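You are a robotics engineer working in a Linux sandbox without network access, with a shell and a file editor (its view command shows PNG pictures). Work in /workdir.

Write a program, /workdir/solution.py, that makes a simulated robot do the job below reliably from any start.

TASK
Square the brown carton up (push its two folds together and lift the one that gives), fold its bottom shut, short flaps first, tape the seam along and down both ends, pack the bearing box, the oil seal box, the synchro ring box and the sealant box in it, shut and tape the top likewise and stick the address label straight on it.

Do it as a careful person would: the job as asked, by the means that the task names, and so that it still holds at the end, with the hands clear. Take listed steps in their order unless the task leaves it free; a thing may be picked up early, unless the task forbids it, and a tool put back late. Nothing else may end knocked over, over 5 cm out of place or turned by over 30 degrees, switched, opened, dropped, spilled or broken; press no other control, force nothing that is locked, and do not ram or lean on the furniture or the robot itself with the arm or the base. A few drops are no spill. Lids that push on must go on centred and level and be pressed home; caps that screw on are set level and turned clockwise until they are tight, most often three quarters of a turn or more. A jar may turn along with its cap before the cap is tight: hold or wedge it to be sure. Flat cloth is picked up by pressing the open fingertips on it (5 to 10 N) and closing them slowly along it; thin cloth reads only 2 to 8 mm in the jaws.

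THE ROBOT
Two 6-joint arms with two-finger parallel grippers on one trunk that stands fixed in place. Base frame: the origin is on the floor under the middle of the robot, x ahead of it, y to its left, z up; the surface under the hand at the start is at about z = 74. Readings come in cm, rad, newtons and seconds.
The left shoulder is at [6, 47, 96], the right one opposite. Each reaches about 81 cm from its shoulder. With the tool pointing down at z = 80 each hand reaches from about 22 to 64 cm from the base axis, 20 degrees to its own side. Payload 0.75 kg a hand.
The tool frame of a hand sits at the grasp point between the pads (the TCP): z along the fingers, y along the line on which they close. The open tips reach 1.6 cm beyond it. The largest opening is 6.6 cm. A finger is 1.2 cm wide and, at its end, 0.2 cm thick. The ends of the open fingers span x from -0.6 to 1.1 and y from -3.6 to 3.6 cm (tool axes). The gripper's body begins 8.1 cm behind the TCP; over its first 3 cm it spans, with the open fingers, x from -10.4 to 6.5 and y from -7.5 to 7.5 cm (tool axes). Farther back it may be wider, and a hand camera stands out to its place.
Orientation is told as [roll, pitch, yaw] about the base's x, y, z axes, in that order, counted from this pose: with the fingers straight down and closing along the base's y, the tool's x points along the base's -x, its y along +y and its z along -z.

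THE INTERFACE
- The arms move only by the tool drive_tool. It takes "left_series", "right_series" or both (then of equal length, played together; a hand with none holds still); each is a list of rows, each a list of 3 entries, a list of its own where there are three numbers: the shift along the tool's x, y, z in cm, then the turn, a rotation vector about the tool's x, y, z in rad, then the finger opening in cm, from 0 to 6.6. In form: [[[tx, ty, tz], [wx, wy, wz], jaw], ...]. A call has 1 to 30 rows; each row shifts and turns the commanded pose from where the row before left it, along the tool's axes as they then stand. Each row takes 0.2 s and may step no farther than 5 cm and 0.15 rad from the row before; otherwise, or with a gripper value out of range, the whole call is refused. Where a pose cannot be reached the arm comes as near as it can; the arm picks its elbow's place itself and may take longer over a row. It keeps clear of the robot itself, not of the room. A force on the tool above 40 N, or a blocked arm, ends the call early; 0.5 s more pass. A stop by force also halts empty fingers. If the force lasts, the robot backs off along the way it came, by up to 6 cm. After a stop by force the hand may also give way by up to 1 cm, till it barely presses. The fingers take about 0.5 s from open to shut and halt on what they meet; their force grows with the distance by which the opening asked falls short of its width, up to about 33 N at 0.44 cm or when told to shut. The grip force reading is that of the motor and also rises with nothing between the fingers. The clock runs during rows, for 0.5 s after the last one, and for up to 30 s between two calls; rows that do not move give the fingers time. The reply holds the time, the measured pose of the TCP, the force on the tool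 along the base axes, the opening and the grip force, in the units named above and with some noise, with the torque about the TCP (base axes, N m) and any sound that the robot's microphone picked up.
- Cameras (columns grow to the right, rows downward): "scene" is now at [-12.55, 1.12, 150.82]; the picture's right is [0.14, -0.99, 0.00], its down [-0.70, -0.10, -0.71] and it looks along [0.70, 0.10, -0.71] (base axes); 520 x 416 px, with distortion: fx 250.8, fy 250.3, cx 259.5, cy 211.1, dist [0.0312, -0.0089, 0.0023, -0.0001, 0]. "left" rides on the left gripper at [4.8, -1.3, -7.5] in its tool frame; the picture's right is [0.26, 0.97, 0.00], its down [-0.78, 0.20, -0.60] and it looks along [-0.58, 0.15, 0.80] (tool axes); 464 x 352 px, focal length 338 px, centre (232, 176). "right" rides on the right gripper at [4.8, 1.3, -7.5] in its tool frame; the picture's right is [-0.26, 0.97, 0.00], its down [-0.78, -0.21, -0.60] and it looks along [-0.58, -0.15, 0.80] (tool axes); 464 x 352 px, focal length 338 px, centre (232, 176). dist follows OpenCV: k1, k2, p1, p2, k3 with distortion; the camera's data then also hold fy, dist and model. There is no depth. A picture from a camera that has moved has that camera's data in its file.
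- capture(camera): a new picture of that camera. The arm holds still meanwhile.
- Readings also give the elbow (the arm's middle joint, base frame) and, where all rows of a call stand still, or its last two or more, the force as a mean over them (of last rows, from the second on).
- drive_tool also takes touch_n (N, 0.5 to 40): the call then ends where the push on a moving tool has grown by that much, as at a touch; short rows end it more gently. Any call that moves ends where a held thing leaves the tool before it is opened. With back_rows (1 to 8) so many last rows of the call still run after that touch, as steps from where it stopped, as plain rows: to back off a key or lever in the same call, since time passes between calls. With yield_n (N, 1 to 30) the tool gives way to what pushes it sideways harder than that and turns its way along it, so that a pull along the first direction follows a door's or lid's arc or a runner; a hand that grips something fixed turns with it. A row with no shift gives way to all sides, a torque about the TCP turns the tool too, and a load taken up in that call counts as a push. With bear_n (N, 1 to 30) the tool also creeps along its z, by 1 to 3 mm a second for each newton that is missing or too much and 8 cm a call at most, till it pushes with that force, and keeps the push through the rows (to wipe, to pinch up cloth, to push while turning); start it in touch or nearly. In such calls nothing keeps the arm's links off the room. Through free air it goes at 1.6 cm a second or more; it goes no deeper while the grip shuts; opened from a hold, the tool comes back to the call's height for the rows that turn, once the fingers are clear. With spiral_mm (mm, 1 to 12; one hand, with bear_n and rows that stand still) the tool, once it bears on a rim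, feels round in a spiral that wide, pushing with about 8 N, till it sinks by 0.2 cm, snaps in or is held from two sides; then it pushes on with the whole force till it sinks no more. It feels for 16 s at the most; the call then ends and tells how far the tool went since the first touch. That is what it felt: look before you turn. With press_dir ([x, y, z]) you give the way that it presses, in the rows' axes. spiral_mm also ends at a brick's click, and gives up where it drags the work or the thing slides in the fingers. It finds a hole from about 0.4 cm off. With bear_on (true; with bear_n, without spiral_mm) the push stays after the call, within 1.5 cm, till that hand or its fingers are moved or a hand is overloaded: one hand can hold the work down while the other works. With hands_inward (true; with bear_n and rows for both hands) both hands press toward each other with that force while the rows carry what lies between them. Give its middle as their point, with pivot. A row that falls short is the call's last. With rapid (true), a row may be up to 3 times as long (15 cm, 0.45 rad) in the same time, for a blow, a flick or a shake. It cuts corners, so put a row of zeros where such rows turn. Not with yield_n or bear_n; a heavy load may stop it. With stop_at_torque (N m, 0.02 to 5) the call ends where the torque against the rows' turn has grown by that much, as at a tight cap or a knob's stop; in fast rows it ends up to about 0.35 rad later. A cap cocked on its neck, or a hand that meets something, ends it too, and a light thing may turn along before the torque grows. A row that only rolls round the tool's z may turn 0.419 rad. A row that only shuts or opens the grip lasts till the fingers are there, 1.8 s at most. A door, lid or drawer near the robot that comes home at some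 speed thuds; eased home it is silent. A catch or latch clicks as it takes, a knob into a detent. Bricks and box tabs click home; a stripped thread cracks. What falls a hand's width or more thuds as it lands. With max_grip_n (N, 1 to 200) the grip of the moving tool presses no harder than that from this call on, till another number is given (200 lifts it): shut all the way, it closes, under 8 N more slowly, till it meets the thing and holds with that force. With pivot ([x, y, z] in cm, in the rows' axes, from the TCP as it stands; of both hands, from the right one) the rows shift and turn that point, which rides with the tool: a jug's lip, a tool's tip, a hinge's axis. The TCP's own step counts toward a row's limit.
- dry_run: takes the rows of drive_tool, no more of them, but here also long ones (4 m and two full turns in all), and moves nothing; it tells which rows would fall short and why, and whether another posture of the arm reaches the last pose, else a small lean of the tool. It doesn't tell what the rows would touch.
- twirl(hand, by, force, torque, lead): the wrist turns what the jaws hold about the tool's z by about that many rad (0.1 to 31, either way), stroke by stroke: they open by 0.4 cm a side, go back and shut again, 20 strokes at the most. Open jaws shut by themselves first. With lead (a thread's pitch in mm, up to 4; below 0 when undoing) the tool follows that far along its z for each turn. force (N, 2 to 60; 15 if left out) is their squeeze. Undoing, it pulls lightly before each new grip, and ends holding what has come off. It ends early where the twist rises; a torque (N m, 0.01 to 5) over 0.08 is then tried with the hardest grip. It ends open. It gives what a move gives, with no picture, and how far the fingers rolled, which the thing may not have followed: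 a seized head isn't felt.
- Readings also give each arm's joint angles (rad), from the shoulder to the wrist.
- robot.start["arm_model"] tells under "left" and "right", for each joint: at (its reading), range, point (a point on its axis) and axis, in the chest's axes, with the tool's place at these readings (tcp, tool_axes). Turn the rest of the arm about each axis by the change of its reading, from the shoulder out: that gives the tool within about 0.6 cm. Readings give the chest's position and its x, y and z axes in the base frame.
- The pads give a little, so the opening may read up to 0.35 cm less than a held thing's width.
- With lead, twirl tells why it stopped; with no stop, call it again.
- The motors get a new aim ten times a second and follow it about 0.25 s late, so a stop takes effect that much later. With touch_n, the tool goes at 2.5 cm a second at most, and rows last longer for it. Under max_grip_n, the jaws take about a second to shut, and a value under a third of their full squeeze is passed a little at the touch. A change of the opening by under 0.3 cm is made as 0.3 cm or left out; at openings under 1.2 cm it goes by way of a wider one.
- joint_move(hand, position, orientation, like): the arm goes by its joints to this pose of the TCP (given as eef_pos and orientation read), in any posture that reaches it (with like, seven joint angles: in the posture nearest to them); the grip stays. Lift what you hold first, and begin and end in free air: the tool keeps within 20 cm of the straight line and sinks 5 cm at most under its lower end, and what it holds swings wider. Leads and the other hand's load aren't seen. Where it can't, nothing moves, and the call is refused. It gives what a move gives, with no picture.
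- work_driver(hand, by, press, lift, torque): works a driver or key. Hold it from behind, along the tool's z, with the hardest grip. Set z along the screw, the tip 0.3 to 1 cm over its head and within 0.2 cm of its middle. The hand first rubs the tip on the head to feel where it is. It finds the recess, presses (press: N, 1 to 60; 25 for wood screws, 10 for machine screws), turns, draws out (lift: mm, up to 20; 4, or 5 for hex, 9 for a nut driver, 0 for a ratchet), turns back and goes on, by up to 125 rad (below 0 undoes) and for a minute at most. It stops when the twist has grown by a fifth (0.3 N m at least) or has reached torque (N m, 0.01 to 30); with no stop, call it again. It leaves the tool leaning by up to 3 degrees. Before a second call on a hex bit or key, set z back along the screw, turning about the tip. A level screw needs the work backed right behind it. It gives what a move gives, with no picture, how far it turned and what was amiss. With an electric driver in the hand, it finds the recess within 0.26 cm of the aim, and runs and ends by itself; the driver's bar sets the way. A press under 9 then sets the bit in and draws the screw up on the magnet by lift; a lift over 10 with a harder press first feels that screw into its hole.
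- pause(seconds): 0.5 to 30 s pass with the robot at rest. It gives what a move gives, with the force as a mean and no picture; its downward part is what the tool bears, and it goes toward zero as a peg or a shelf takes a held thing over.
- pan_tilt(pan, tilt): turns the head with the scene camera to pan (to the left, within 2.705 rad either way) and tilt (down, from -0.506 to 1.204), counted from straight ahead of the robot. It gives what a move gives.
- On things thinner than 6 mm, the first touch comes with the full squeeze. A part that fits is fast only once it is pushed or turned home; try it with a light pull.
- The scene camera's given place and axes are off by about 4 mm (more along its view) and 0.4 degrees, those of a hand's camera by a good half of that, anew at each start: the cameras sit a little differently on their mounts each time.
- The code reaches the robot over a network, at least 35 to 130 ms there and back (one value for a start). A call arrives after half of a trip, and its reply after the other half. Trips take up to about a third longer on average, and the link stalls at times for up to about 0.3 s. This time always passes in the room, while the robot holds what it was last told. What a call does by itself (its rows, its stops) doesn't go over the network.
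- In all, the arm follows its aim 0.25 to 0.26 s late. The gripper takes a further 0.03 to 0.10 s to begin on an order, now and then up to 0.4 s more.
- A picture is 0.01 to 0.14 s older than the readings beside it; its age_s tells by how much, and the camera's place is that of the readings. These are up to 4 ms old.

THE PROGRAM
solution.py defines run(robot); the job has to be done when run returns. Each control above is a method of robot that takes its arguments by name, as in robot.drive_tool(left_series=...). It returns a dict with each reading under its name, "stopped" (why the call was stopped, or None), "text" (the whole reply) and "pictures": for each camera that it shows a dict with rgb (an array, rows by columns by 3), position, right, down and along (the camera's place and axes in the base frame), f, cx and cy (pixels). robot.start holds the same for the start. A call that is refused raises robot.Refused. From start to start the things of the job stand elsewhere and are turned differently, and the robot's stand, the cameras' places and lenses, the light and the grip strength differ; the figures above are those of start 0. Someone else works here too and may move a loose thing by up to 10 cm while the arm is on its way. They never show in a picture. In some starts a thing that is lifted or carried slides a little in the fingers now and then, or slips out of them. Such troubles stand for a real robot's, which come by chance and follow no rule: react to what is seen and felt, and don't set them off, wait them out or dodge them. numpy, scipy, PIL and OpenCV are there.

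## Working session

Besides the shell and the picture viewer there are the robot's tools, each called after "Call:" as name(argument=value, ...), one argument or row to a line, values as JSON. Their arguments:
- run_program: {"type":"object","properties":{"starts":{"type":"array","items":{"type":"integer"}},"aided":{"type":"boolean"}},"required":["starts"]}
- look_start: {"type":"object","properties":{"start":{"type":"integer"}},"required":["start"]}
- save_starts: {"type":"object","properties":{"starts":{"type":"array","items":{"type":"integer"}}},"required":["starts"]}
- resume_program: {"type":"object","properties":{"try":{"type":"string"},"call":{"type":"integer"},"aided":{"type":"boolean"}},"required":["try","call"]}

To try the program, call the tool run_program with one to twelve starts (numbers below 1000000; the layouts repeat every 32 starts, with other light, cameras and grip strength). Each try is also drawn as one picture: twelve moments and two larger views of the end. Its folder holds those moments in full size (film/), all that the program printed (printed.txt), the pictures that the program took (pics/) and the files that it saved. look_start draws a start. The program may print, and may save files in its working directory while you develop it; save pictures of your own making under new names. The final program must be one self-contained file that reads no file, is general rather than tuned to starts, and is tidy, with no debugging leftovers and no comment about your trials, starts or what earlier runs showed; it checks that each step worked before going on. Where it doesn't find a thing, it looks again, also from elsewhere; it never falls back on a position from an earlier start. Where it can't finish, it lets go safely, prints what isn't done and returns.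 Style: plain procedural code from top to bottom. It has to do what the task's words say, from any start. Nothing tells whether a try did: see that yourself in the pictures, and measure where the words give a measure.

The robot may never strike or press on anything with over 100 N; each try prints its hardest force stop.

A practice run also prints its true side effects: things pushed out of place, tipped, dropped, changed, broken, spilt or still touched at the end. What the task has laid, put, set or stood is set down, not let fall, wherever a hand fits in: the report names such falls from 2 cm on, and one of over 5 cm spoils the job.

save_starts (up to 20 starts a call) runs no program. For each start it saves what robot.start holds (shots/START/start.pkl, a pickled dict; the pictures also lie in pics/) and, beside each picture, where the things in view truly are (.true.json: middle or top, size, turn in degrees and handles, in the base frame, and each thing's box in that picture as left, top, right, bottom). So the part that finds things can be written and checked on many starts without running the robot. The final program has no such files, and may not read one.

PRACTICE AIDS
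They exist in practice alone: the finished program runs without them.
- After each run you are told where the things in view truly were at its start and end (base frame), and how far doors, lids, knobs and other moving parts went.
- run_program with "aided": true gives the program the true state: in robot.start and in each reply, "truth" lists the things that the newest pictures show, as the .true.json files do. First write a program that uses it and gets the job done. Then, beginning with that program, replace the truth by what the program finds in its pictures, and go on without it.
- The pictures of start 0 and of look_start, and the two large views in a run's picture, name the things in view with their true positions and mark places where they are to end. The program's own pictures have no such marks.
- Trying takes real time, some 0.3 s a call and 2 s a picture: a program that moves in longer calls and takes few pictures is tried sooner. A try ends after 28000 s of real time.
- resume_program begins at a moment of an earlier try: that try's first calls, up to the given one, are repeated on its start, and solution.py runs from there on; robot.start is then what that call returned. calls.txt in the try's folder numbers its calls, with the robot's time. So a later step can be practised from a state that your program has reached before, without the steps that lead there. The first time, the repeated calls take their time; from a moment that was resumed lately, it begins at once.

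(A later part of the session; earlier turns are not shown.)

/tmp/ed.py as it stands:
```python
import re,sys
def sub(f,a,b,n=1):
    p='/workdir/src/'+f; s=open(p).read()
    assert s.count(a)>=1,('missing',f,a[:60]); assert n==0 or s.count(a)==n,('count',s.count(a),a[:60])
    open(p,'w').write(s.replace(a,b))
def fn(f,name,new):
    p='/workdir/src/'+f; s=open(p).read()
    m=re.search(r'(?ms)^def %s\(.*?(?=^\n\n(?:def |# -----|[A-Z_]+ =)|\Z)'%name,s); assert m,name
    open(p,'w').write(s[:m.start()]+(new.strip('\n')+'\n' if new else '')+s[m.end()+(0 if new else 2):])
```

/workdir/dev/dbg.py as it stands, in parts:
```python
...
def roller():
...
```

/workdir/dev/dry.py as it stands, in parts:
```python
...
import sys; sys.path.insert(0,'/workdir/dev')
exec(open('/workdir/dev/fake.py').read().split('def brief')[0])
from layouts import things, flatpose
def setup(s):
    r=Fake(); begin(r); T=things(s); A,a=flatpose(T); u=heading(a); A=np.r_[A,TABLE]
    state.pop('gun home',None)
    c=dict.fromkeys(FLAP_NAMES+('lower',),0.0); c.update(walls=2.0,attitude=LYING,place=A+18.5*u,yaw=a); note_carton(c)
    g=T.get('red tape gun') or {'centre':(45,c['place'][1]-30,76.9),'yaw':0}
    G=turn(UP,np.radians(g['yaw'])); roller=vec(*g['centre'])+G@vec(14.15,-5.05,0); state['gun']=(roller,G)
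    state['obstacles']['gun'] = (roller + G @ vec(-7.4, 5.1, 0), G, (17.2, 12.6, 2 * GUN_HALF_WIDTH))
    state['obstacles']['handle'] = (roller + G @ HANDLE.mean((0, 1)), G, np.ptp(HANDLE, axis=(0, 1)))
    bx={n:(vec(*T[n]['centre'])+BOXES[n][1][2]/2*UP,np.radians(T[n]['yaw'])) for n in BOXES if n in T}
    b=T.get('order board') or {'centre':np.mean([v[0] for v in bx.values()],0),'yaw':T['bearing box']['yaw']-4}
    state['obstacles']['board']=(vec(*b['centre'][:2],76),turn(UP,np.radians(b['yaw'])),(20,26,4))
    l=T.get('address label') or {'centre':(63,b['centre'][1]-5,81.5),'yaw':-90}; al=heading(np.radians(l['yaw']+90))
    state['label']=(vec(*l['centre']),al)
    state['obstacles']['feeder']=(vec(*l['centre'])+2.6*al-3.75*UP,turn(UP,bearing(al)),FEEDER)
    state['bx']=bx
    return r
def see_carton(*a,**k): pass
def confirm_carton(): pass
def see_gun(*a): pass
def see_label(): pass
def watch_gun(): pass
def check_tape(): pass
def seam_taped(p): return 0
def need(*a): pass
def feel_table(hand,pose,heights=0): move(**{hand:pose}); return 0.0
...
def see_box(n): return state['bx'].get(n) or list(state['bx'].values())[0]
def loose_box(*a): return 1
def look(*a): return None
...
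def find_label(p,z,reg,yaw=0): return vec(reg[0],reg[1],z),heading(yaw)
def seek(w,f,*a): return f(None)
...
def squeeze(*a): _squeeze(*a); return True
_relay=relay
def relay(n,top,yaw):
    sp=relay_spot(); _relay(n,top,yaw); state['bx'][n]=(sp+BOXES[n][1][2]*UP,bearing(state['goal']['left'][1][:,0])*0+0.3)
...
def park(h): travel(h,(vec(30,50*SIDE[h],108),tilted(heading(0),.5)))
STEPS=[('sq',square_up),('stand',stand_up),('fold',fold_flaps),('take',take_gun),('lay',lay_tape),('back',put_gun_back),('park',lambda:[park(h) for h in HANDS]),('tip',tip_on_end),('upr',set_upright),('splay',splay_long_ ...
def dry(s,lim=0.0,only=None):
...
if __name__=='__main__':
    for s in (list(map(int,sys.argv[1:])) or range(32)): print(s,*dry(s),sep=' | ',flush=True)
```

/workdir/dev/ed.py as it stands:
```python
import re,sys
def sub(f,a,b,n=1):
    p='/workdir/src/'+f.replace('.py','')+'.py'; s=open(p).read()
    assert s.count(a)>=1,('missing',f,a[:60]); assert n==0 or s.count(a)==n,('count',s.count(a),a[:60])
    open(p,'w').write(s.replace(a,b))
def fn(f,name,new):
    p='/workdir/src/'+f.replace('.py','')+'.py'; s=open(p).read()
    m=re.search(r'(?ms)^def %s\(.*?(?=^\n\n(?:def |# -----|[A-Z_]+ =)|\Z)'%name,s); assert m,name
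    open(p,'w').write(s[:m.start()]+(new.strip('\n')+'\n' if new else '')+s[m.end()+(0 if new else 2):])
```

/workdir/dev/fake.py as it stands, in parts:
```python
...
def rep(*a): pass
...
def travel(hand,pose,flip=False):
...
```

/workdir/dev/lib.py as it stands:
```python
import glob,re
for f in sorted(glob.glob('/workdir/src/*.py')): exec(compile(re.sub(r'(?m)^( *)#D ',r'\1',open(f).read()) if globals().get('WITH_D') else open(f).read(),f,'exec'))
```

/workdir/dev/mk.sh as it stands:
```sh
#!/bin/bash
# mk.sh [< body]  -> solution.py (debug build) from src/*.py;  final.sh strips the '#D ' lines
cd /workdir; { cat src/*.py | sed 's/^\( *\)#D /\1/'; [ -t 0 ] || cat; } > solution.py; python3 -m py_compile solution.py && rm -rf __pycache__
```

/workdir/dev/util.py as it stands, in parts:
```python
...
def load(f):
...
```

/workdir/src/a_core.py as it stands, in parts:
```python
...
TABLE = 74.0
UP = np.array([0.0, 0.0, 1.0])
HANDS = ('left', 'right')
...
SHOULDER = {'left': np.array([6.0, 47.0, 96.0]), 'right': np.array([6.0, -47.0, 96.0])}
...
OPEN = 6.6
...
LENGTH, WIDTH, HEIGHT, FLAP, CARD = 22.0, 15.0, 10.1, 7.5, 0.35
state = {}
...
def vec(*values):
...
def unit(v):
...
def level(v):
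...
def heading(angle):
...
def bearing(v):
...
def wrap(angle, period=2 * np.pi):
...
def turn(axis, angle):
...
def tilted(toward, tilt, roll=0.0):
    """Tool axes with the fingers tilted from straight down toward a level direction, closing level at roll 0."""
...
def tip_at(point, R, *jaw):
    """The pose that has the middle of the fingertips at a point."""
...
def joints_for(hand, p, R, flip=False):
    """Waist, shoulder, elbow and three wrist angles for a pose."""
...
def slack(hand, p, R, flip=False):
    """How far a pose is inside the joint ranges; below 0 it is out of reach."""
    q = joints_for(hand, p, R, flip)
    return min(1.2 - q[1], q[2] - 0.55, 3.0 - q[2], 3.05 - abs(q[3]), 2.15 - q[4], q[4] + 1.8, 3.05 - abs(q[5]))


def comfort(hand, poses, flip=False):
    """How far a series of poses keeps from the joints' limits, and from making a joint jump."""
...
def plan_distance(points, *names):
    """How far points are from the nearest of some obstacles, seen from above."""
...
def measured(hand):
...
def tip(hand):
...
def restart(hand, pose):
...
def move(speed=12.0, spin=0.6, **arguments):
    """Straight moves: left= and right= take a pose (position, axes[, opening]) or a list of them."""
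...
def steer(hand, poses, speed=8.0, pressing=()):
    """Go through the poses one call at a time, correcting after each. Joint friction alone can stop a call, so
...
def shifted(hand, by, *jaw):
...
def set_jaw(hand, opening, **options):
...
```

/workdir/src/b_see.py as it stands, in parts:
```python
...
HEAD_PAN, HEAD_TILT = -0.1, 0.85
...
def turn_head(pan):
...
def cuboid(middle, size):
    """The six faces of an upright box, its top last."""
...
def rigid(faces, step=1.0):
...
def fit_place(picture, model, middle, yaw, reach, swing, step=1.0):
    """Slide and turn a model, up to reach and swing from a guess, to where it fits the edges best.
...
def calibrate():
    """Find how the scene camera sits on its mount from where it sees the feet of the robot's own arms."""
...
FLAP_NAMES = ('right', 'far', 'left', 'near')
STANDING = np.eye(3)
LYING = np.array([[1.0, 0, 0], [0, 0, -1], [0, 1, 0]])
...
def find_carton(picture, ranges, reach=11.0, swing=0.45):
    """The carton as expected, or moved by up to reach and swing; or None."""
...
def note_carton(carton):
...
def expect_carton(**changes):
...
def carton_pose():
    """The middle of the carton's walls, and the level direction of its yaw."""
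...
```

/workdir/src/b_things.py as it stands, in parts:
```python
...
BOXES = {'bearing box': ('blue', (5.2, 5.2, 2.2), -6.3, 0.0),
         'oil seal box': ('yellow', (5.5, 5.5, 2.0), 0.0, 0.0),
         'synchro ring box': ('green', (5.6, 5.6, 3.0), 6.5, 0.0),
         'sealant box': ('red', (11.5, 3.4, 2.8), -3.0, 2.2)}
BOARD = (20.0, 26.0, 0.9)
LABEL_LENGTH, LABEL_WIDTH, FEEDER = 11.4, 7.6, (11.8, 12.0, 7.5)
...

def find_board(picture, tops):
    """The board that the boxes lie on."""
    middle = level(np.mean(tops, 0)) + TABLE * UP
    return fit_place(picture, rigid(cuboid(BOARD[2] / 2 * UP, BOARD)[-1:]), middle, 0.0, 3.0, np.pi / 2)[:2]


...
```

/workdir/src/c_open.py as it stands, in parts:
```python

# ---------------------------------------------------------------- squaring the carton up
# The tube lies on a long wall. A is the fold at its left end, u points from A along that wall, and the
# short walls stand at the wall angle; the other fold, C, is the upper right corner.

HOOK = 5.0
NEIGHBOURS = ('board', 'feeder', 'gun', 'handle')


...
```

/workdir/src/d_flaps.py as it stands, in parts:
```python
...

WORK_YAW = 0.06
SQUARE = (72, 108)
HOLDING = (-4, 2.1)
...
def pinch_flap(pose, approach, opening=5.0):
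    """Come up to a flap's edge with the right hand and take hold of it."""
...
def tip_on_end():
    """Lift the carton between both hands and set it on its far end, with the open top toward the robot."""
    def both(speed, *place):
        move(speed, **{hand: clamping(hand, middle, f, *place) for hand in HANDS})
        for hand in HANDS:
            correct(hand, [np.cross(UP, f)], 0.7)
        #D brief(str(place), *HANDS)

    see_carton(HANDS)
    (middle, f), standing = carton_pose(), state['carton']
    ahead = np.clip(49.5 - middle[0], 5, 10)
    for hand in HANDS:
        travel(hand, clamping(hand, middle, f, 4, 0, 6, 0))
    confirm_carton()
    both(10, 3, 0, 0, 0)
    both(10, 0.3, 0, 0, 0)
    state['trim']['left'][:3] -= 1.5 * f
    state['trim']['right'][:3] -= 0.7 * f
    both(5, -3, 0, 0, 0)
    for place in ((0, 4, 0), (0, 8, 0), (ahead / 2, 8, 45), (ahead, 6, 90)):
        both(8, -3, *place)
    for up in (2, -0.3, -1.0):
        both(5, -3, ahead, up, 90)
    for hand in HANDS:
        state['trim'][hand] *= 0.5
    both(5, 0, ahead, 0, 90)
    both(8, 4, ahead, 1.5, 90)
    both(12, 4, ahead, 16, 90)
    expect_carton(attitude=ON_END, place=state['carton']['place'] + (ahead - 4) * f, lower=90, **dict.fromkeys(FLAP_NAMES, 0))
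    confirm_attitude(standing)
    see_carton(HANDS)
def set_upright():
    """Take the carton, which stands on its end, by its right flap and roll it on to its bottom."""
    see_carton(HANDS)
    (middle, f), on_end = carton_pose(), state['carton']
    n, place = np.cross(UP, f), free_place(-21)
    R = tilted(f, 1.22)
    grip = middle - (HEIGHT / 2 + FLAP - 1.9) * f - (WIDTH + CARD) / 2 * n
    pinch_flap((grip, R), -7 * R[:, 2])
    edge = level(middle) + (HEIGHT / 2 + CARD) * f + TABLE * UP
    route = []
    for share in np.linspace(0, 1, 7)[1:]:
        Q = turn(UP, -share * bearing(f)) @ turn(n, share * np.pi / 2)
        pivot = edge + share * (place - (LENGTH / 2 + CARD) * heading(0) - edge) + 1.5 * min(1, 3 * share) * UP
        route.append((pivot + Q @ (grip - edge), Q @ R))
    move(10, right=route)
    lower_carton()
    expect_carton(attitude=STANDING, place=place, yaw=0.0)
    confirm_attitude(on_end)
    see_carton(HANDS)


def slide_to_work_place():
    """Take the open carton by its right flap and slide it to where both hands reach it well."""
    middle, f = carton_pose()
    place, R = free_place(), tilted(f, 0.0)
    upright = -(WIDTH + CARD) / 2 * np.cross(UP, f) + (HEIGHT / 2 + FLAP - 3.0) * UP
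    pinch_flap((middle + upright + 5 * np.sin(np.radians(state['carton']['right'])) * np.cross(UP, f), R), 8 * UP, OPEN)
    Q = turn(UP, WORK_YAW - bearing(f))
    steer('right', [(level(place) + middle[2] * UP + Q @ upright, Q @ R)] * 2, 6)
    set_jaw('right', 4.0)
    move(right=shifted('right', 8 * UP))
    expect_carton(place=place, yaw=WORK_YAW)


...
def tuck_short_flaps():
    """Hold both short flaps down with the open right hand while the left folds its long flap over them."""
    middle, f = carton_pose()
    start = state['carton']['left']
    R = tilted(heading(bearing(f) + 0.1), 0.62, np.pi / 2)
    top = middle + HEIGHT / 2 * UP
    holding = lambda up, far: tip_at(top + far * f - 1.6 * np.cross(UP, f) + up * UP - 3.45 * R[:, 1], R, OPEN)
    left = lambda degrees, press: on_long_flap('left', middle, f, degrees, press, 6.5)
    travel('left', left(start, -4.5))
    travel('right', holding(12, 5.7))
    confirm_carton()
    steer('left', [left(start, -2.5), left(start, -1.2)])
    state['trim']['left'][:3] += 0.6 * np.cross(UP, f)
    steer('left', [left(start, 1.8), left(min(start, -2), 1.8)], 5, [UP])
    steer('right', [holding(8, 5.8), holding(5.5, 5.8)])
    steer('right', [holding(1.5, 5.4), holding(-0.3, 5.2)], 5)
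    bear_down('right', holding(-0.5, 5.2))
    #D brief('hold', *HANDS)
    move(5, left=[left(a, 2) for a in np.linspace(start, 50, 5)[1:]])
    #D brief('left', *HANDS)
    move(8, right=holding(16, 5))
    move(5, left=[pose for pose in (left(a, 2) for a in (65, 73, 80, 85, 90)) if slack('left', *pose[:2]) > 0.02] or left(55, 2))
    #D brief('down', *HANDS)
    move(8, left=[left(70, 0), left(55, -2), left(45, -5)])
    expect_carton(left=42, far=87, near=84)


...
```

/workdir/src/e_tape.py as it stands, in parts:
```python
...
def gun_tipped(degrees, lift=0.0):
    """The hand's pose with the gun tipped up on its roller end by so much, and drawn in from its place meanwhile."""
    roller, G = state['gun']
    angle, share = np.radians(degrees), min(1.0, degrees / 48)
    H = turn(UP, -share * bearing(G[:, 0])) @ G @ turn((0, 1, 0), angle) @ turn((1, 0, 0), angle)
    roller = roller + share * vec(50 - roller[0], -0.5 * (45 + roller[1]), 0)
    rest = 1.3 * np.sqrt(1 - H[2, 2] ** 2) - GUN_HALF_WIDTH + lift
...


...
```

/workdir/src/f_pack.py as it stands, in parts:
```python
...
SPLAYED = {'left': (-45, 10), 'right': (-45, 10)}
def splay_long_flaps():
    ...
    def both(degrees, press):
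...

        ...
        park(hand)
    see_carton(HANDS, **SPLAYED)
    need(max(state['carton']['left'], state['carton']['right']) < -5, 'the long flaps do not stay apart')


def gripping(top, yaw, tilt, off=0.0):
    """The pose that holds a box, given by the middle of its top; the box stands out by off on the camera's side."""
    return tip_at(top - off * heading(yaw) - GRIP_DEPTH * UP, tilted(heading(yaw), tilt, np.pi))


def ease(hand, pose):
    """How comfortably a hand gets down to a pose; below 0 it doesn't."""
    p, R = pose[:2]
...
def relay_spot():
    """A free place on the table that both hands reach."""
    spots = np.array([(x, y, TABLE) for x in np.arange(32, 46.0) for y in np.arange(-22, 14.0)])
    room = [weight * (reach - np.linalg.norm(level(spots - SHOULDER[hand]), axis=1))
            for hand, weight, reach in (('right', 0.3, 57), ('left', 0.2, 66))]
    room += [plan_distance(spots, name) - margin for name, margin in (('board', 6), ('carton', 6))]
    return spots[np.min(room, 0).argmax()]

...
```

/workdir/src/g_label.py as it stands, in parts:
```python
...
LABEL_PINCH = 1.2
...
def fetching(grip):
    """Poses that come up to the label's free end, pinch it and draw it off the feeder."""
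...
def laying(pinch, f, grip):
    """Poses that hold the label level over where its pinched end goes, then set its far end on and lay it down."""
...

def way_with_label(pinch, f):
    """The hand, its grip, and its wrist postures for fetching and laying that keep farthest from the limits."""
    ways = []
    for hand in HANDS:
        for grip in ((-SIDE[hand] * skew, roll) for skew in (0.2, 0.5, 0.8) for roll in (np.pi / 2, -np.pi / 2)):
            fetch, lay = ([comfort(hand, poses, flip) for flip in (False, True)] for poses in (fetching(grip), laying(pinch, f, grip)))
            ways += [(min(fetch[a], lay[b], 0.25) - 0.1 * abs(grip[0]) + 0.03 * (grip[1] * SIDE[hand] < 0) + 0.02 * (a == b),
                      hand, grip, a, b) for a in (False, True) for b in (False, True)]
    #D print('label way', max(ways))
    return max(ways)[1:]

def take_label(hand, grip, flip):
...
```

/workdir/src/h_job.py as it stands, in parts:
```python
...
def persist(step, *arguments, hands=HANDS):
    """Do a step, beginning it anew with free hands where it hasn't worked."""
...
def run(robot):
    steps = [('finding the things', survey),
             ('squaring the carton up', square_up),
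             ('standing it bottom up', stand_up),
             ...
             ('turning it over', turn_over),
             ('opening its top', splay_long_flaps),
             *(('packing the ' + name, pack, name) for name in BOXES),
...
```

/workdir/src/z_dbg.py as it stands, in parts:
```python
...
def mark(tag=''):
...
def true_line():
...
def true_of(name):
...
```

View /workdir/shots/6/pics/000_scene.png

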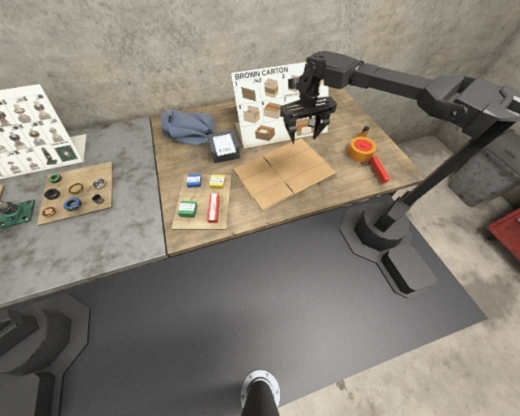

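```bash
cd /workdir; cat dev/fake.py | head -50; dev/mk.sh </dev/null; sed -i 's/^def confirm_carton(): pass/def confirm_carton(): pass\ndef confirm_attitude(b): pass/' dev/dry.py; time python3 dev/dry.py 0 2 6 9 18 23 26 28 2>&1 | cut -c1-420
```

```text
# kinematic stand-in: follows rows exactly, notes the least slack and clearance per tag
exec(open('/workdir/dev/lib.py').read())
import sys as _s
def where():
    f=_s._getframe(); o=''
    while f:
        n=f.f_code.co_filename
        if '/src/' in n and 'a_core' not in n and not o: o='@%s%d '%(n.split('/')[-1][0],f.f_lineno)
        f=f.f_back
    return o
class Fake:
    class Refused(Exception): pass
    def __init__(s):
        s.pose={h:(vec(30,50*SIDE[h],108),tilted(heading(0),.5)) for h in HANDS}; s.flip={h:False for h in HANDS}; s.jaw={h:6.6 for h in HANDS}
        s.worst={}; s.start=s.reply()
    def reply(s):
        r={'stopped':None,'text':''}
        for h in HANDS:
            p,R=s.pose[h]; q=joints_for(h,p,R,s.flip[h]); g=-SIDE[h]
            r[h+'_eef_pos']=p; r[h+'_orientation']=Rot.from_matrix(R@POINTING_DOWN).as_euler('xyz'); r[h+'_finger_gap']=s.jaw[h]
            r[h+'_joint angles']=[g*q[0],q[1],0,q[2],g*q[3],q[4],g*q[5]]; r[h+'_contact_force']=[0,0,0]
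        return r
    def note(s,h,jump=0):
        p,R=s.pose[h]; q=joints_for(h,p,R,s.flip[h])
        v=[1.2-q[1],q[2]-.55,3-q[2],3.05-abs(q[3]),2.15-q[4],q[4]+1.8,3.05-abs(q[5]),.6-jump]
        d=np.linalg.norm(p-20*R[:,2]-SHOULDER[h])
        if d>60: v[1]=(60-d)/10
        k=int(np.argmin(v)); w=s.worst.get(h,(9,'',0))
        s.worst[h]=(min(w[0],v[k]),['q2','far','near','q5','q6','q6-','q7','jump'][k]+where() if v[k]<w[0] else w[1],max(w[2],d))
    def drive_tool(s,**k):
        for h in HANDS:
            for t,w,j in k.get(h+'_series',[]):
                p,R=s.pose[h]; q0=joints_for(h,p,R,s.flip[h]); s.pose[h]=(p+R@t,R@Rot.from_rotvec(w).as_matrix()); s.jaw[h]=j
                s.note(h,np.abs(joints_for(h,*s.pose[h],s.flip[h])-q0).max()/3)
        return s.reply()
    def joint_move(s,hand,position,orientation,like):
        s.pose[hand]=(vec(*position),Rot.from_euler('xyz',orientation).as_matrix()@POINTING_DOWN); s.flip[hand]=like[5]<0; s.note(hand)
        return s.reply()
def brief(*a): pass
def rep(*a): pass
def truth(*a): pass
def tape_st(*a): pass
def stand_firm(h): pass
def travel(hand,pose,flip=False):
    r=state['robot']; r.pose[hand]=pose[:2]; r.flip[hand]=flip; r.note(hand); state['reply']=r.reply(); restart(hand,pose[:2])
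def correct(*a,**k): pass
def trial(fn,*a):
    r=state['robot']; r.worst={}
    fn(*a)
    return ' '.join('%s%5.2f %-4s %2.0f'%(h[0],*r.worst[h]) for h in HANDS if h in r.worst)
0 | fold:r far@d189 -0.02 | fold:l q2@d246 -0.09 | lay:l q2@e160 -0.06 | fold2:r q7@d211 -0.01 | fold2:l q2@d246 -0.34 | park:clr-4.8
2 | fold:r far@d189 -0.02 | fold:l q2@d246 -0.09 | lay:l q2@e160 -0.06 | fold2:r q7@d211 -0.01 | fold2:l q2@d246 -0.34 | park:clr-4.8
6 | fold FAIL the left arm does not reach [ 47. -16. 105.] | take:r q6@e35 -0.15 | back:r q6@e86 -0.08 | tip:l q2@d84 -0.16 | upr:r q7@d24 -0.03 | fold2:r jump@d210 -1.47 | fold2:l far@d246 -0.70 | park:clr-4.1 | label FAIL the left arm does not reach [ 41. -22.  92.] | label:clr-1.8 | press:clr-0.3
9 | fold:l q2@d246 -0.49 | take:r q6@e35 -0.17 | lay:l q2@e160 -0.47 | back:r q6@e86 -0.07 | tip:l q2@d84 -0.02 | p0:clr0.3 | p1:clr-0.6 | fold2:r jump@d210 -1.47 | fold2:l q2@d246 -0.59 | park:clr-3.5 | label FAIL the left arm does not reach [ 41. -20.  92.] | label:clr-1.8 | press:clr0.1
18 | sq:l q2@c132 -0.00 | fold:l q2@d246 -0.17 | take:r q6@e35 -0.08 | lay:l q2@e160 -0.14 | p3:clr-0.7 | fold2:r q7@d211 -0.05 | fold2:l q2@d246 -0.47 | park:clr-5.4
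23 | fold FAIL the left arm does not reach [ 47. -15. 105.] | take:r q6@e35 -0.19 | back:r q6@e86 -0.10 | tip:l q2@d84 -0.10 | upr:r q7@d24 -0.01 | p0 FAIL the right arm does not reach [32. 14. 84.] | p1 FAIL the right arm does not reach [32. 13. 83.] | fold2:r jump@d210 -1.47 | fold2:l far@d246 -0.63 | park:clr-3.6 | label FAIL the left arm does not reach [ 41. -21.  92.] | label:clr-1.4 | press:clr-0.1
26 | fold:l q2@d246 -0.49 | take:r q6@e35 -0.16 | lay:l q2@e160 -0.47 | back:r q6@e86 -0.06 | p1:clr0.2 | p3:clr-0.1 | fold2:r jump@d210 -1.47 | fold2:l q2@d246 -0.59 | park:clr-2.4 | label FAIL the left arm does not reach [ 41. -20.  92.] | label:clr-2.4 | press:clr0.1
28 | fold FAIL the left arm does not reach [ 47. -17. 105.] | take:r q6@e35 -0.15 | lay:l far@e160 -0.00 | back:r q6@e86 -0.09 | tip:l q2@d84 -0.25 | upr:r q7@d24 -0.05 | p0 FAIL the left arm does not reach [ 45. -10.  83.] | p1:l far@f83 -0.06 | p1:clr-0.2 | fold2:r jump@d210 -1.47 | fold2:l far@d246 -0.78 | park:clr-2.2 | label FAIL the left arm does not reach [ 41. -23.  92.] | label:clr-4.3 | press:clr-0.4
real	1m11.769s
user	0m58.322s
sys	0m0.762s
```

```bash
cd /workdir; cat dev/lib.py; python3 - <<'E'
s=open('/workdir/dev/dry.py').read()
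s=s.replace("def watch_gun(): pass","""def watch_gun(): pass
def press_down(h,depth=4.2):
    g=state['goal'][h]; move(**{h:(g[0]-(depth-4 if depth>4 else depth)*UP,g[1])}); move(**{h:g})""")
open('/workdir/dev/dry.py','w').write(s)
E
cat > /tmp/wp.py <<'E'
exec(open('/workdir/dev/dry.py').read().split("if __name__")[0])
def test(x,y,yaw):
    out=[]
    for lower in (0,90):
        r=setup(0)
        for k in ('board','feeder'): state['obstacles'][k]=(vec(40,60,76),np.eye(3),(1,1,1))
        globals()['free_place']=lambda *a: vec(x,y,TABLE); globals()['WORK_YAW']=yaw
        c=dict.fromkeys(FLAP_NAMES,0.0); c.update(lower=lower,walls=90,attitude=STANDING,place=vec(x,y,TABLE),yaw=yaw); note_carton(c)
        for name,fn in (('fold',fold_flaps),('take',take_gun),('lay',lay_tape)):
            r.worst={}
            try: fn()
            except Failed as e: out.append('%s FAIL'%name); break
            for h,w in r.worst.items():
                if w[0]<0.0 and name!='take': out.append('%s%s:%s %s%.2f'%(name,'BT'[lower>0],h[0],w[1],w[0]))
    return out
import sys
for x,y,yaw in eval(sys.argv[1]): print(x,y,yaw,*test(x,y,yaw),sep=' | ',flush=True)
E
python3 /tmp/wp.py "[(41.2,-11,.06),(41.2,-14,.06),(39,-14,.06),(39,-17,.06),(37,-17,.06),(37,-20,.06),(39,-17,.2),(37,-20,.25)]" | cut -c1-260
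```

```text
import glob,re
for f in sorted(glob.glob('/workdir/src/*.py')): exec(compile(re.sub(r'(?m)^( *)#D ',r'\1',open(f).read()) if globals().get('WITH_D') else open(f).read(),f,'exec'))
41.2 | -11 | 0.06 | foldB:r far@d189 -0.02 | foldT:r q7@d211 -0.01
41.2 | -14 | 0.06 | foldT:r q7@d211 -0.05
39 | -14 | 0.06 | foldT:r jump@d210 -1.48 | layT:r near@e35 -0.01
39 | -17 | 0.06 | foldT:r jump@d210 -1.47 | layT:r near@e35 -0.02
37 | -17 | 0.06 | foldT:r jump@d210 -1.48 | layT:r near@e35 -0.08
37 | -20 | 0.06 | foldB:l far@d218 -0.03 | layB:r near@e35 -0.02 | foldT:r jump@d210 -1.47 | foldT:l far@d218 -0.02 | layT:r near@e35 -0.10
39 | -17 | 0.2 | foldT:r q7@d211 -0.07 | layT:r near@e35 -0.00
37 | -20 | 0.25 | layB:r q6@e35 -0.02 | foldT:r jump@d210 -1.45 | layT:r near@e35 -0.06
```

```bash
cd /workdir; python3 - <<'E'
import pickle
st=pickle.load(open('shots/6/start.pkl','rb'))
m=st['arm_model']['right']
print(type(m), list(m.keys()) if isinstance(m,dict) else '')
for j in m['joints']: print(j['range'],end=' ')
import json,glob
for s in (6,9,26):
  for f in glob.glob('shots/%d/pics/*.true.json'%s):
    for t in json.load(open(f))['things']:
        if 'carton' not in t['name'] and 'box' not in t['name'] and 'scene' in f: print(s,t['name'],t['centre'],t.get('size'),t.get('yaw'))
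E
grep -n "" src/d_flaps.py | sed -n '208,212p'
```

```text
<class 'dict'> ['at', 'range', 'point', 'axis', 'slides', 'tcp', 'tool_axes']
208:    steer('left', [left(start, 1.8), left(min(start, -2), 1.8)], 5, [UP])
209:    steer('right', [holding(8, 5.8), holding(5.5, 5.8)])
210:    steer('right', [holding(1.5, 5.4), holding(-0.3, 5.2)], 5)
211:    bear_down('right', holding(-0.5, 5.2))
212:    #D brief('hold', *HANDS)Traceback (most recent call last):
  File "<stdin>", line 5, in <module>
KeyError: 'joints'
```

```bash
cd /workdir; python3 - <<'E'
import pickle
st=pickle.load(open('shots/6/start.pkl','rb'))
m=st['arm_model']['right']
print(m['range'])
import json,glob
for s in (6,9,26):
  for f in glob.glob('shots/%d/pics/*.true.json'%s):
    for t in json.load(open(f))['things']:
        if 'carton' not in t['name'] and 'box' not in t['name'] and 'scene' in f: print(s,t['name'],t['centre'],t.get('size'),t.get('yaw'))
E
tail -5 runs/091_start0/printed.txt | cut -c1-600; ls runs/091_start0
```

```text
[[-3.05433, 3.05433], [-1.81514, 1.22173], [0.0, 0.0], [0.03491, 3.10669], [-3.05433, 3.05433], [-1.8326, 2.19911], [-3.05433, 3.05433]]
6 address label [62.8, -11.3, 81.5] [7.6, 11.4, 0.0] -92.0
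6 blue-ringed gear [54.0, 49.5, 76.2] [5.2, 5.2, 2.5] -2.0
6 needle bearing [54.0, 41.0, 76.2] [3.1, 3.1, 2.6] -13.0
6 right gear board [62.5, 49.5, 74.8] [25.0, 25.0, 1.7] -90.0
9 address label [63.4, -7.0, 81.5] [7.6, 11.4, 0.0] -90.0
9 order board [37.6, 4.0, 74.4] [20.0, 26.0, 0.9] 178.0
26 address label [60.4, -6.8, 81.5] [7.6, 11.4, 0.0] -83.0
26 order board [38.8, 8.1, 74.4] [20.0, 26.0, 0.9] -90.0
26 label feeder [63.0, -6.4, 77.7] [12.0, 11.8, 7.5] -83.0
Stopped, as the tape does not cover the seam. Not done: shutting and taping its bottom, turning it over, opening its top, packing the bearing box, packing the oil seal box, packing the synchro ring bo
calls.txt
film
film.png
log.pkl
out.txt
pics
printed.txt
solution.py
```

```bash
cd /workdir; cat > /tmp/edit.py <<'E'
exec(open('/workdir/dev/ed.py').read())
sub('a_core', "3.0 - q[2]", "3.05 - q[2]")
fn('b_things', 'find_board', '')
fn('b_things', 'survey', '''def see_board():
    """Find the boxes, and the board that they lie on."""
    picture = look()
    for name, (_, size, *_) in BOXES.items():
        top, yaw = loose_box(picture, name) or see_box(name)
        state['obstacles'][name] = (top - size[2] / 2 * UP, turn(UP, yaw), size)
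    middle = level(np.mean([state['obstacles'][name][0] for name in BOXES], 0)) + TABLE * UP
    middle, yaw, _ = fit_place(picture, rigid(cuboid(BOARD[2] / 2 * UP, BOARD)[-1:]), middle, 0.0, 3.0, np.pi / 2)
    state['obstacles']['board'] = (middle + 2 * UP, turn(UP, yaw), BOARD[:2] + (4.0,))
    #D print('board', middle, np.degrees(yaw).round(), true_of('order board'))


def survey():
    """Take the arms out of view and find everything."""
    for hand in HANDS:
        park(hand)
    turn_head(HEAD_PAN)
    calibrate()
    state['carton'] = dict.fromkeys(FLAP_NAMES + ('lower',), 0.0)
    state['carton'].update(walls=2.0, attitude=LYING, place=vec(43, -22, TABLE), yaw=-1.5)
    note_carton(seek('the carton', lambda picture: find_carton(picture, {}, 20.0, 0.75)))
    see_gun()
    see_label()
    see_board()
    #D print('gun', state['obstacles']['gun'][0], 'label', state['label'][0], 'work place', free_place())
''')
sub('c_open', '''

# ---------------------------------------------------------------- squaring the carton up
''', '''

# ---------------------------------------------------------------- the work place

NEIGHBOURS = ('board', 'feeder', 'gun', 'handle')
WORK_Y, WORK_YAW = -11.0, 0.06
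BOARD_SHIFT = 3.9


def free_place(packing=False):
    """Where the carton stands clear of its neighbours, with room for the tape gun behind it: as near as may be to
    where both hands reach it well or, for packing, farther to the right."""
    wanted = 1.5 * free_place()[1] - 4.5 if packing else WORK_Y
    places = np.array([(np.interp(y, (-16, WORK_Y), (39, 41.2)), y, TABLE)
                       for y in wanted + vec(*sorted(np.arange(-20, 20, 0.5), key=abs))])
    rim = np.array([(x, y, 0) for x in np.arange(-12, 13, 2) for y in (-8, 0, 8)] + [(17.5, y, 0) for y in (-2, 2.5)])
    room = plan_distance(places[:, None] + rim, *NEIGHBOURS).min(1)
    return places[np.minimum(room, 2.0).argmax()]


def slide_board(shift):
    """Slide the board with the left fingertips, set on it between the boxes."""
    middle = level(state['obstacles']['board'][0]) + (TABLE + BOARD[2]) * UP
    spots = middle + np.array([(x, y, 0) for x in np.arange(-4, 4.1, 0.5) for y in np.arange(-3, 8.1, 0.5)])
    spot = spots[(np.minimum(plan_distance(spots, *BOXES), 3.0) - 0.3 * np.abs(spots - middle) @ (1, 0.1, 0)).argmax()]
    p, R = tip_at(spot, tilted(unit(level(spot - SHOULDER['left'])), 0.1))
    travel('left', (p + 8 * UP, R, 0.0))
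    p = p + feel_table('left', (p, R), (5.0, 3.0, 1.5)) * UP
    press_down('left', 2.2)
    start = level(measured('left')[0]) + p[2] * UP
    steer('left', [(start + share * shift, R) for share in (0.4, 0.7, 0.9, 1, 1)], 4, [UP])
    #D rep('board slid from %s' % start, 'left')
    restart('left', measured('left'))
    move(left=shifted('left', 9 * UP))
    park('left')
    see_board()


def make_way():
    """Where the board takes up the work place, slide it aside a little, by less than would put it out of place."""
    middle, axes, _ = state['obstacles']['board']
    if middle[1] - np.abs(axes[1, :2]) @ BOARD[:2] / 2 < WORK_Y + 6:
        for _ in range(3):
            shift = middle + vec(0, BOARD_SHIFT, 0) - state['obstacles']['board'][0]
            if shift[1] > 1.2 or np.linalg.norm(state['obstacles']['board'][0] - middle) > BOARD_SHIFT + 0.5:
                slide_board(shift)
        #D print('work place', free_place())


# ---------------------------------------------------------------- squaring the carton up
''')
sub('c_open', "HOOK = 5.0\nNEIGHBOURS = ('board', 'feeder', 'gun', 'handle')\n", "HOOK = 5.0\n")
sub('d_flaps', "WORK_YAW = 0.06\n", "")
fn('d_flaps', 'free_place', '')
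sub('d_flaps', "free_place(-21)", "free_place(packing=True)")
sub('d_flaps', """    R = tilted(heading(bearing(f) + 0.1), 0.62, np.pi / 2)
    top = middle + HEIGHT / 2 * UP
""", """    top = middle + HEIGHT / 2 * UP
    turned = [tilted(heading(bearing(f) + askew), 0.62, np.pi / 2) for askew in np.arange(0.1, 0.41, 0.03)]
    R = next((R for R in turned if 0 < joints_for('right', top + 2 * f - 3 * np.cross(UP, f), R)[5] < 2.98), turned[0])
""")
sub('h_job', """             ('squaring the carton up', square_up),""", """             ('making way for the carton', make_way),
             ('squaring the carton up', square_up),""")
sub('f_pack', "(('board', 6), ('carton', 6))", "(('board', 5), ('carton', 6))")
sub('f_pack', "for y in np.arange(-22, 14.0)]", "for y in np.arange(-22, 14.0, 0.5)]")
E
python3 /tmp/edit.py; python3 - <<'E'
s=open('/workdir/dev/dry.py').read()
s=s.replace("    state['bx']=bx\n","""    state['bx']=bx
    for n in BOXES:
        t,y=bx.get(n) or list(bx.values())[0]; state['obstacles'][n]=(t-UP,turn(UP,y),BOXES[n][1])
""")
s=s.replace("_relay=relay\n","""_sb=slide_board
def see_board(): pass
def slide_board(sh):
    _sb(sh)
    for n in ['board']+list(BOXES): o=state['obstacles'][n]; state['obstacles'][n]=(o[0]+sh,)+o[1:]
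    for n in state['bx']: state['bx'][n]=(state['bx'][n][0]+sh,state['bx'][n][1])
_relay=relay
""")
s=s.replace("STEPS=[('sq'","STEPS=[('way',make_way),('sq'").replace("print(s,*dry(s),","print(s,*dry(s),free_place()[:2].round(1),")
open('/workdir/dev/dry.py','w').write(s)
s=open('/workdir/dev/fake.py').read().replace("3-q[2]","3.07-q[2]")
s=s.replace("o='@%s%d '%(n.split('/')[-1][0],f.f_lineno)","o='@%s%d '%(n.split('/')[-1][0],f.f_lineno) if f.f_code.co_name not in ('carry_gun','roll') else ''")
open('/workdir/dev/fake.py','w').write(s)
E
cat > /tmp/q.py <<'E'
exec(open('/workdir/dev/lib.py').read())
for x,y in ((41.2,-11),(39,-17)):
  for z in (84.4,91.6):
    f=heading(.06); print(x,y,z,[joints_for('right',*tip_at(vec(x,y,z)+5.2*f-1.6*np.cross(UP,f)-3.45*R[:,1],R))[5].round(2) for R in [tilted(heading(.06+a),.62,np.pi/2) for a in (0.1,.2,.3,.4)]], joints_for('right',vec(x,y,z)+2*f-3*np.cross(UP,f),tilted(heading(.16),.62,np.pi/2))[5].round(2))
E
python3 /tmp/q.py
```

```text
41.2 -11 84.4 [3.04, 2.94, 2.82, 2.64] 3.0
41.2 -11 91.6 [2.79, 2.65, 2.49, 2.29] 2.74
39 -17 84.4 [-3.09, 3.12, 3.03, 2.88] 3.14
39 -17 91.6 [2.82, 2.67, 2.48, 2.23] 2.76
```

```bash
cd /workdir; cat > /tmp/edit.py <<'E'
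exec(open('/workdir/dev/ed.py').read())
sub('d_flaps', """    turned = [tilted(heading(bearing(f) + askew), 0.62, np.pi / 2) for askew in np.arange(0.1, 0.41, 0.03)]
    R = next((R for R in turned if 0 < joints_for('right', top + 2 * f - 3 * np.cross(UP, f), R)[5] < 2.98), turned[0])
    holding = lambda up, far: tip_at(top + far * f - 1.6 * np.cross(UP, f) + up * UP - 3.45 * R[:, 1], R, OPEN)
""", """    holding = lambda up, far: tip_at(top + far * f - 1.6 * np.cross(UP, f) + up * UP - 3.45 * R[:, 1], R, OPEN)
    for askew in np.arange(0.1, 0.41, 0.03):
        R = tilted(heading(bearing(f) + askew), 0.62, np.pi / 2)
        if 0 < joints_for('right', *holding(-1.5, 5.2)[:2])[5] < 3.0:
            break
""")
E
python3 /tmp/edit.py; (python3 dev/dry.py 0 6 9 18 19 & python3 dev/dry.py 23 26 28 27 12; wait) 2>&1 | cut -c1-420
```

```text
23 | take:r q6@e76 -0.19 | back:r q6@e86 -0.07 | splay FAIL the left arm does not reach [ 37. -23.  98.] | label:clr-1.3 | [ 39. -17.]
0 | fold:r far@d180 -0.02 | [ 41.2 -11. ]
26 | take:r q6@e76 -0.16 | back:r q6@e86 -0.05 | splay FAIL the left arm does not reach [ 37. -24.  98.] | p0:clr-1.3 | label:clr-5.8 | [ 39.  -17.5]
6 | take:r q6@e76 -0.15 | back:r q6@e86 -0.04 | splay FAIL the left arm does not reach [ 37. -23.  98.] | label:clr-1.2 | [ 39. -17.]
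28 | take:r q6@e76 -0.15 | back:r q6@e86 -0.04 | splay FAIL the left arm does not reach [ 37. -24.  98.] | label:clr-1.7 | [ 39.  -17.5]
9 | take:r q6@e76 -0.17 | back:r q6@e86 -0.05 | splay:l far@f17 -0.03 | label:clr-5.3 | [ 39.2 -15.5]
27 | fold:r far@d180 -0.02 | take:r q6@e76 -0.01 | [ 41.2 -11. ]
18 | take:r q6@e76 -0.08 | [ 40.1 -13.5]
12 | fold:r far@d180 -0.02 | take:r q6@e76 -0.03 | [ 41.2 -11. ]
19 | fold:r far@d180 -0.02 | take:r q6@e76 -0.02 | [ 41.2 -11. ]
```

```bash
cd /workdir; cat > /tmp/edit.py <<'E'
exec(open('/workdir/dev/ed.py').read())
sub('d_flaps', "    n, place = np.cross(UP, f), free_place(packing=True)\n", "    n, place = np.cross(UP, f), np.maximum(free_place(packing=True), (0, -24, 0))\n")
fn('d_flaps', 'slide_to_work_place', '''def slide_carton(place):
    """Take the open carton by its right flap and slide it to a place."""
    middle, f = carton_pose()
    R, fold = tilted(f, 0.0), np.radians(state['carton']['right'])
    upright = -(WIDTH + CARD) / 2 * np.cross(UP, f) + (HEIGHT / 2 + FLAP - 3.0) * UP
    pinch_flap((middle + upright + 5 * np.sin(fold) * np.cross(UP, f), R), 8 * UP, OPEN)
    Q = turn(UP, WORK_YAW - bearing(f))
    steer('right', [(level(place) + middle[2] * UP + Q @ upright + 5 * np.sin(fold / 2) * np.cross(UP, f), Q @ R)] * 2, 6)
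    set_jaw('right', 5.0)
    move(right=shifted('right', 8 * UP))
    expect_carton(place=place, yaw=WORK_YAW)


def shove_carton(way, distance):
    """Push the shut carton by a wall, with the two open fingertips of the right hand."""
    middle, f = carton_pose()
    wall = middle - (abs(way @ f) * (LENGTH - WIDTH) / 2 + WIDTH / 2 + CARD + 0.6) * way
    R = max((tilted(way, 0.3, roll) for roll in (0, np.pi)), key=lambda R: slack('right', *tip_at(wall, R)))
    at = lambda along, up: tip_at(wall + along * way + up * UP, R, OPEN)
    travel('right', at(-3, HEIGHT))
    confirm_carton()
    steer('right', [at(-3, 6), at(-2.5, 0)] + [at(along, 0) for along in np.linspace(0, distance, 4)])
    move(right=[at(distance - 3, 0), at(distance - 3, HEIGHT)])
    expect_carton(place=state['carton']['place'] + distance * way)
    park('right')
    see_carton()
''')
sub('d_flaps', "            slide_to_work_place()\n", "            slide_carton(free_place())\n")
sub('f_pack', """'the long flaps do not stay apart')
""", """'the long flaps do not stay apart')


def ready_for_packing():
    persist(splay_long_flaps)
    if state['carton']['place'][1] > free_place(packing=True)[1] + 3:
        persist(slide_carton, free_place(packing=True))
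        park('right')
        see_carton(HANDS, **SPLAYED)
""")
sub('h_job', "('opening its top', splay_long_flaps)", "('opening its top', ready_for_packing)")
sub('e_tape', "vec(50 - roller[0], -0.5 * (45 + roller[1]), 0)", "vec(50 - roller[0], max(-0.5 * (45 + roller[1]), -47 - roller[1]), 0)")
sub('g_label', """    see_carton(HANDS)
    see_label()
    middle, f = carton_pose()
    top, n = middle + (HEIGHT / 2 + CARD) * UP, np.cross(UP, f)
    pinch = top + (LABEL_PINCH - LABEL_LENGTH / 2) * f
    hand, grip, fetch_flip, lay_flip = way_with_label(pinch, f)
    take_label(hand, grip, fetch_flip)
    travel(hand, laying(pinch, f, grip)[0], lay_flip)
""", """    see_carton(HANDS)
    see_label()
    middle, f = carton_pose()
    crowding = middle[1] + WIDTH / 2 + 7.5 - (state['label'][0] - 9 * state['label'][1])[1]
    if crowding > 1:
        shove_carton(-np.cross(UP, f), crowding)
    grip, fetch_flip, lay_flip = way_with_label(free_place() + (HEIGHT + 2 * CARD) * UP - 4.5 * f, f)
    take_label(grip, fetch_flip)
    if state['carton']['place'][1] < free_place()[1] - 2:
        persist(shove_carton, np.cross(UP, carton_pose()[1]), free_place()[1] - 1 - state['carton']['place'][1], hands=['right'])
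    middle, f = carton_pose()
    pinch = middle + (HEIGHT / 2 + CARD) * UP + (LABEL_PINCH - LABEL_LENGTH / 2) * f
    hand = 'left'
    travel(hand, laying(pinch, f, grip)[0], lay_flip)
""")
E
python3 /tmp/edit.py; python3 - <<'E'
s=open('/workdir/dev/dry.py').read()
s=s.replace("('splay',splay_long_flaps)","('splay',ready_for_packing)")
open('/workdir/dev/dry.py','w').write(s)
E
cat > /tmp/q.py <<'E'
exec(open('/workdir/dev/dry.py').read().split("if __name__")[0])
for s in range(32):
    setup(s); f=heading(.06)
    p=free_place(); p[1]=max(p[1],-17)
    print(s,state['label'][0][:2].round(),np.degrees(bearing(state['label'][1])).round(),way_with_label(p+10.8*UP-4.5*f,f),end=' ; ' if s%2==0 else '\n')
E
python3 /tmp/q.py | sed 's/np.float64//g; s/1.5707963267948966/90/g' | cut -c1-170
```

```text
0 [65. 17.] -11.0 ('left', (-0.2, -90), True, True) ; 1 [58. 22.] 4.0 ('left', (-0.2, -90), True, True)
2 [67. 13.] -21.0 ('left', (-0.2, -90), True, True) ; 3 [64. 17.] 5.0 ('left', (-0.2, -90), True, True)
4 [64.  9.] -2.0 ('left', (-0.2, -90), True, True) ; 5 [64.  8.] 5.0 ('left', (-0.2, -90), True, True)
6 [ 63. -11.] -2.0 ('right', (0.2, 90), True, True) ; 7 [59.  9.] -4.0 ('left', (-0.2, -90), True, True)
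8 [70. 18.] -1.0 ('left', (-0.2, -90), True, True) ; 9 [63. -7.] 0.0 ('right', (0.2, 90), True, True)
10 [64. 13.] -1.0 ('left', (-0.2, -90), True, True) ; 11 [62. 16.] 14.0 ('left', (-0.2, -90), True, True)
12 [62. 11.] -1.0 ('left', (-0.2, -90), True, True) ; 13 [59. 12.] 17.0 ('left', (-0.2, -90), True, True)
14 [61. 17.] 0.0 ('left', (-0.2, -90), True, True) ; 15 [63. 18.] 0.0 ('left', (-0.2, -90), True, True)
16 [66.  9.] 3.0 ('left', (-0.2, -90), True, True) ; 17 [65. 10.] -7.0 ('left', (-0.2, -90), True, True)
18 [63.  5.] -19.0 ('left', (-0.5, -90), True, True) ; 19 [59.  8.] 3.0 ('left', (-0.2, -90), True, True)
20 [61. 12.] 7.0 ('left', (-0.2, -90), True, True) ; 21 [63. 11.] -5.0 ('left', (-0.2, -90), True, True)
22 [63. 12.] 2.0 ('left', (-0.2, -90), True, True) ; 23 [ 65. -10.] 4.0 ('right', (0.2, 90), True, True)
24 [59.  8.] 28.0 ('right', (0.2, 90), True, True) ; 25 [63. 13.] -7.0 ('left', (-0.2, -90), True, True)
26 [60. -7.] 7.0 ('right', (0.2, 90), True, True) ; 27 [62. 13.] -6.0 ('left', (-0.2, -90), True, True)
28 [ 65. -12.] 6.0 ('right', (0.2, 90), True, True) ; 29 [65.  9.] 6.0 ('left', (-0.2, -90), True, True)
30 [69. 17.] 10.0 ('left', (-0.2, -90), True, True) ; 31 [61. 17.] 1.0 ('left', (-0.2, -90), True, True)
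```

```bash
cd /workdir; cat > /tmp/edit.py <<'E'
exec(open('/workdir/dev/ed.py').read())
fn('g_label', 'way_with_label', '''def way_with_label(pinch, f):
    """The left hand's grip, and its wrist postures for fetching and laying, that keep farthest from the limits."""
    ways = []
    for grip in ((skew, roll) for skew in (0.1, -0.2, -0.5, -0.8, -1.0) for roll in (np.pi / 2, -np.pi / 2)):
        fetch, lay = ([comfort('left', poses, flip) for flip in (False, True)] for poses in (fetching(grip), laying(pinch, f, grip)))
        ways += [(min(fetch[a], lay[b], 0.25) - 0.1 * abs(grip[0] + 0.2) + 0.03 * (grip[1] < 0) + 0.02 * (a == b), grip, a, b)
                 for a in (False, True) for b in (False, True)]
    #D print('label way', max(ways))
    return max(ways)[1:]
''')
fn('g_label', 'take_label', '''def take_label(grip, flip):
    before = state['label'][0]
    poses = fetching(grip)
    travel('left', poses[0] + (3.0,), flip)
    see_label()
    need(np.linalg.norm(state['label'][0] - before) < 1.5, 'the label has been moved')
    steer('left', poses[:3])
    set_jaw('left', 0)
    #D print('pinched', tip('left'), true_of('address label'))
    move(5, left=poses[3:])
    #D print('off', tip('left'), true_of('address label')); mark()
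''')
fn('g_label', 'put_label_on', '''def aim_label(grip, flip):
    """Hold the label over the carton and straighten it by sight; returns the poses that lay it down."""
    middle, along = carton_pose()
    pinch = middle + (HEIGHT / 2 + CARD) * UP + (LABEL_PINCH - LABEL_LENGTH / 2) * along
    travel('left', laying(pinch, along, grip)[0], flip)
    for _ in range(3):
        steer('left', laying(pinch, along, grip)[:1] * 2)
        see_carton()
        middle, f = carton_pose()
        seen = find_label(look(), tip('left')[2], (*(tip('left') + 4.5 * along)[:2], 12), bearing(along))
        need(seen is not None, 'the label is not in the hand')
        askew = wrap(bearing(f) - bearing(seen[1]), np.pi)
        #D print('over', tip('left'), 'seen', seen[0], np.degrees(bearing(seen[1])).round(1), true_of('address label'), true_line()); mark()
        pinch = middle + (HEIGHT / 2 + CARD) * UP + level(pinch - seen[0]) @ turn(UP, askew).T
        along = turn(UP, askew) @ along
        if abs(askew) < 0.03:
            break
    return laying(pinch, along, grip)


def put_label_on():
    """Lay the label along the seam with the left hand, and hold it down with the right while the fingers peel off.
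    A carton that stands in front of the feeder is pushed aside meanwhile."""
    see_carton(HANDS)
    see_label()
    middle, f = carton_pose()
    crowding = middle[1] + WIDTH / 2 + 7.5 - (state['label'][0] - 9 * state['label'][1])[1]
    if crowding > 1:
        shove_carton(-np.cross(UP, f), crowding)
    grip, fetch_flip, lay_flip = way_with_label(free_place() + (HEIGHT + 2 * CARD) * UP - 4.5 * f, f)
    take_label(grip, fetch_flip)
    short = free_place()[1] - 1 - state['carton']['place'][1]
    if short > 1.5:
        persist(shove_carton, np.cross(UP, carton_pose()[1]), short, hands=['right'])
    poses = aim_label(grip, lay_flip)
    steer('left', poses[1:3])
    steer('left', poses[3:], 4)
    #D print('down', tip('left'), true_of('address label')); mark()
    middle, f = carton_pose()
    pressing = lambda up: tip_at(middle + (HEIGHT / 2 + CARD + up) * UP, tilted(unit(np.cross(UP, f) - f), 0.6), 0.0)
    travel('right', pressing(7))
    steer('right', [pressing(4), pressing(2)])
    move(4, right=pressing(-1.8))
    set_jaw('left', 1.5)
    back = unit(level(poses[-1][1][:, 2]))
    move(3, left=shifted('left', 0.6 * UP - 6 * back))
    move(left=shifted('left', 6 * UP - 3 * back))
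    move(right=pressing(7))
    #D print('out', true_of('address label'), true_line()); mark()
''')
E
python3 /tmp/edit.py; (python3 dev/dry.py 0 6 9 18 24 & python3 dev/dry.py 23 26 28 13 2; wait) 2>&1 | cut -c1-420
```

```text
23 | label:l q2@g45 -0.09 | [ 39. -17.]
0 | fold:r far@d195 -0.02 | [ 41.2 -11. ]
26 | [ 39.  -17.5]
6 | label:l q2@g45 -0.03 | [ 39. -17.]
28 | label FAIL the left arm does not reach [ 53. -13.  82.] | [ 39.  -17.5]
9 | label FAIL the right arm does not reach [39. -4. 91.] | [ 39.2 -15.5]
13 | fold:r far@d195 -0.02 | [ 41.2 -11. ]
18 | [ 40.1 -13.5]
2 | fold:r far@d195 -0.02 | [ 41.2 -11. ]
24 | fold:r far@d195 -0.02 | [ 41.2 -11. ]
```

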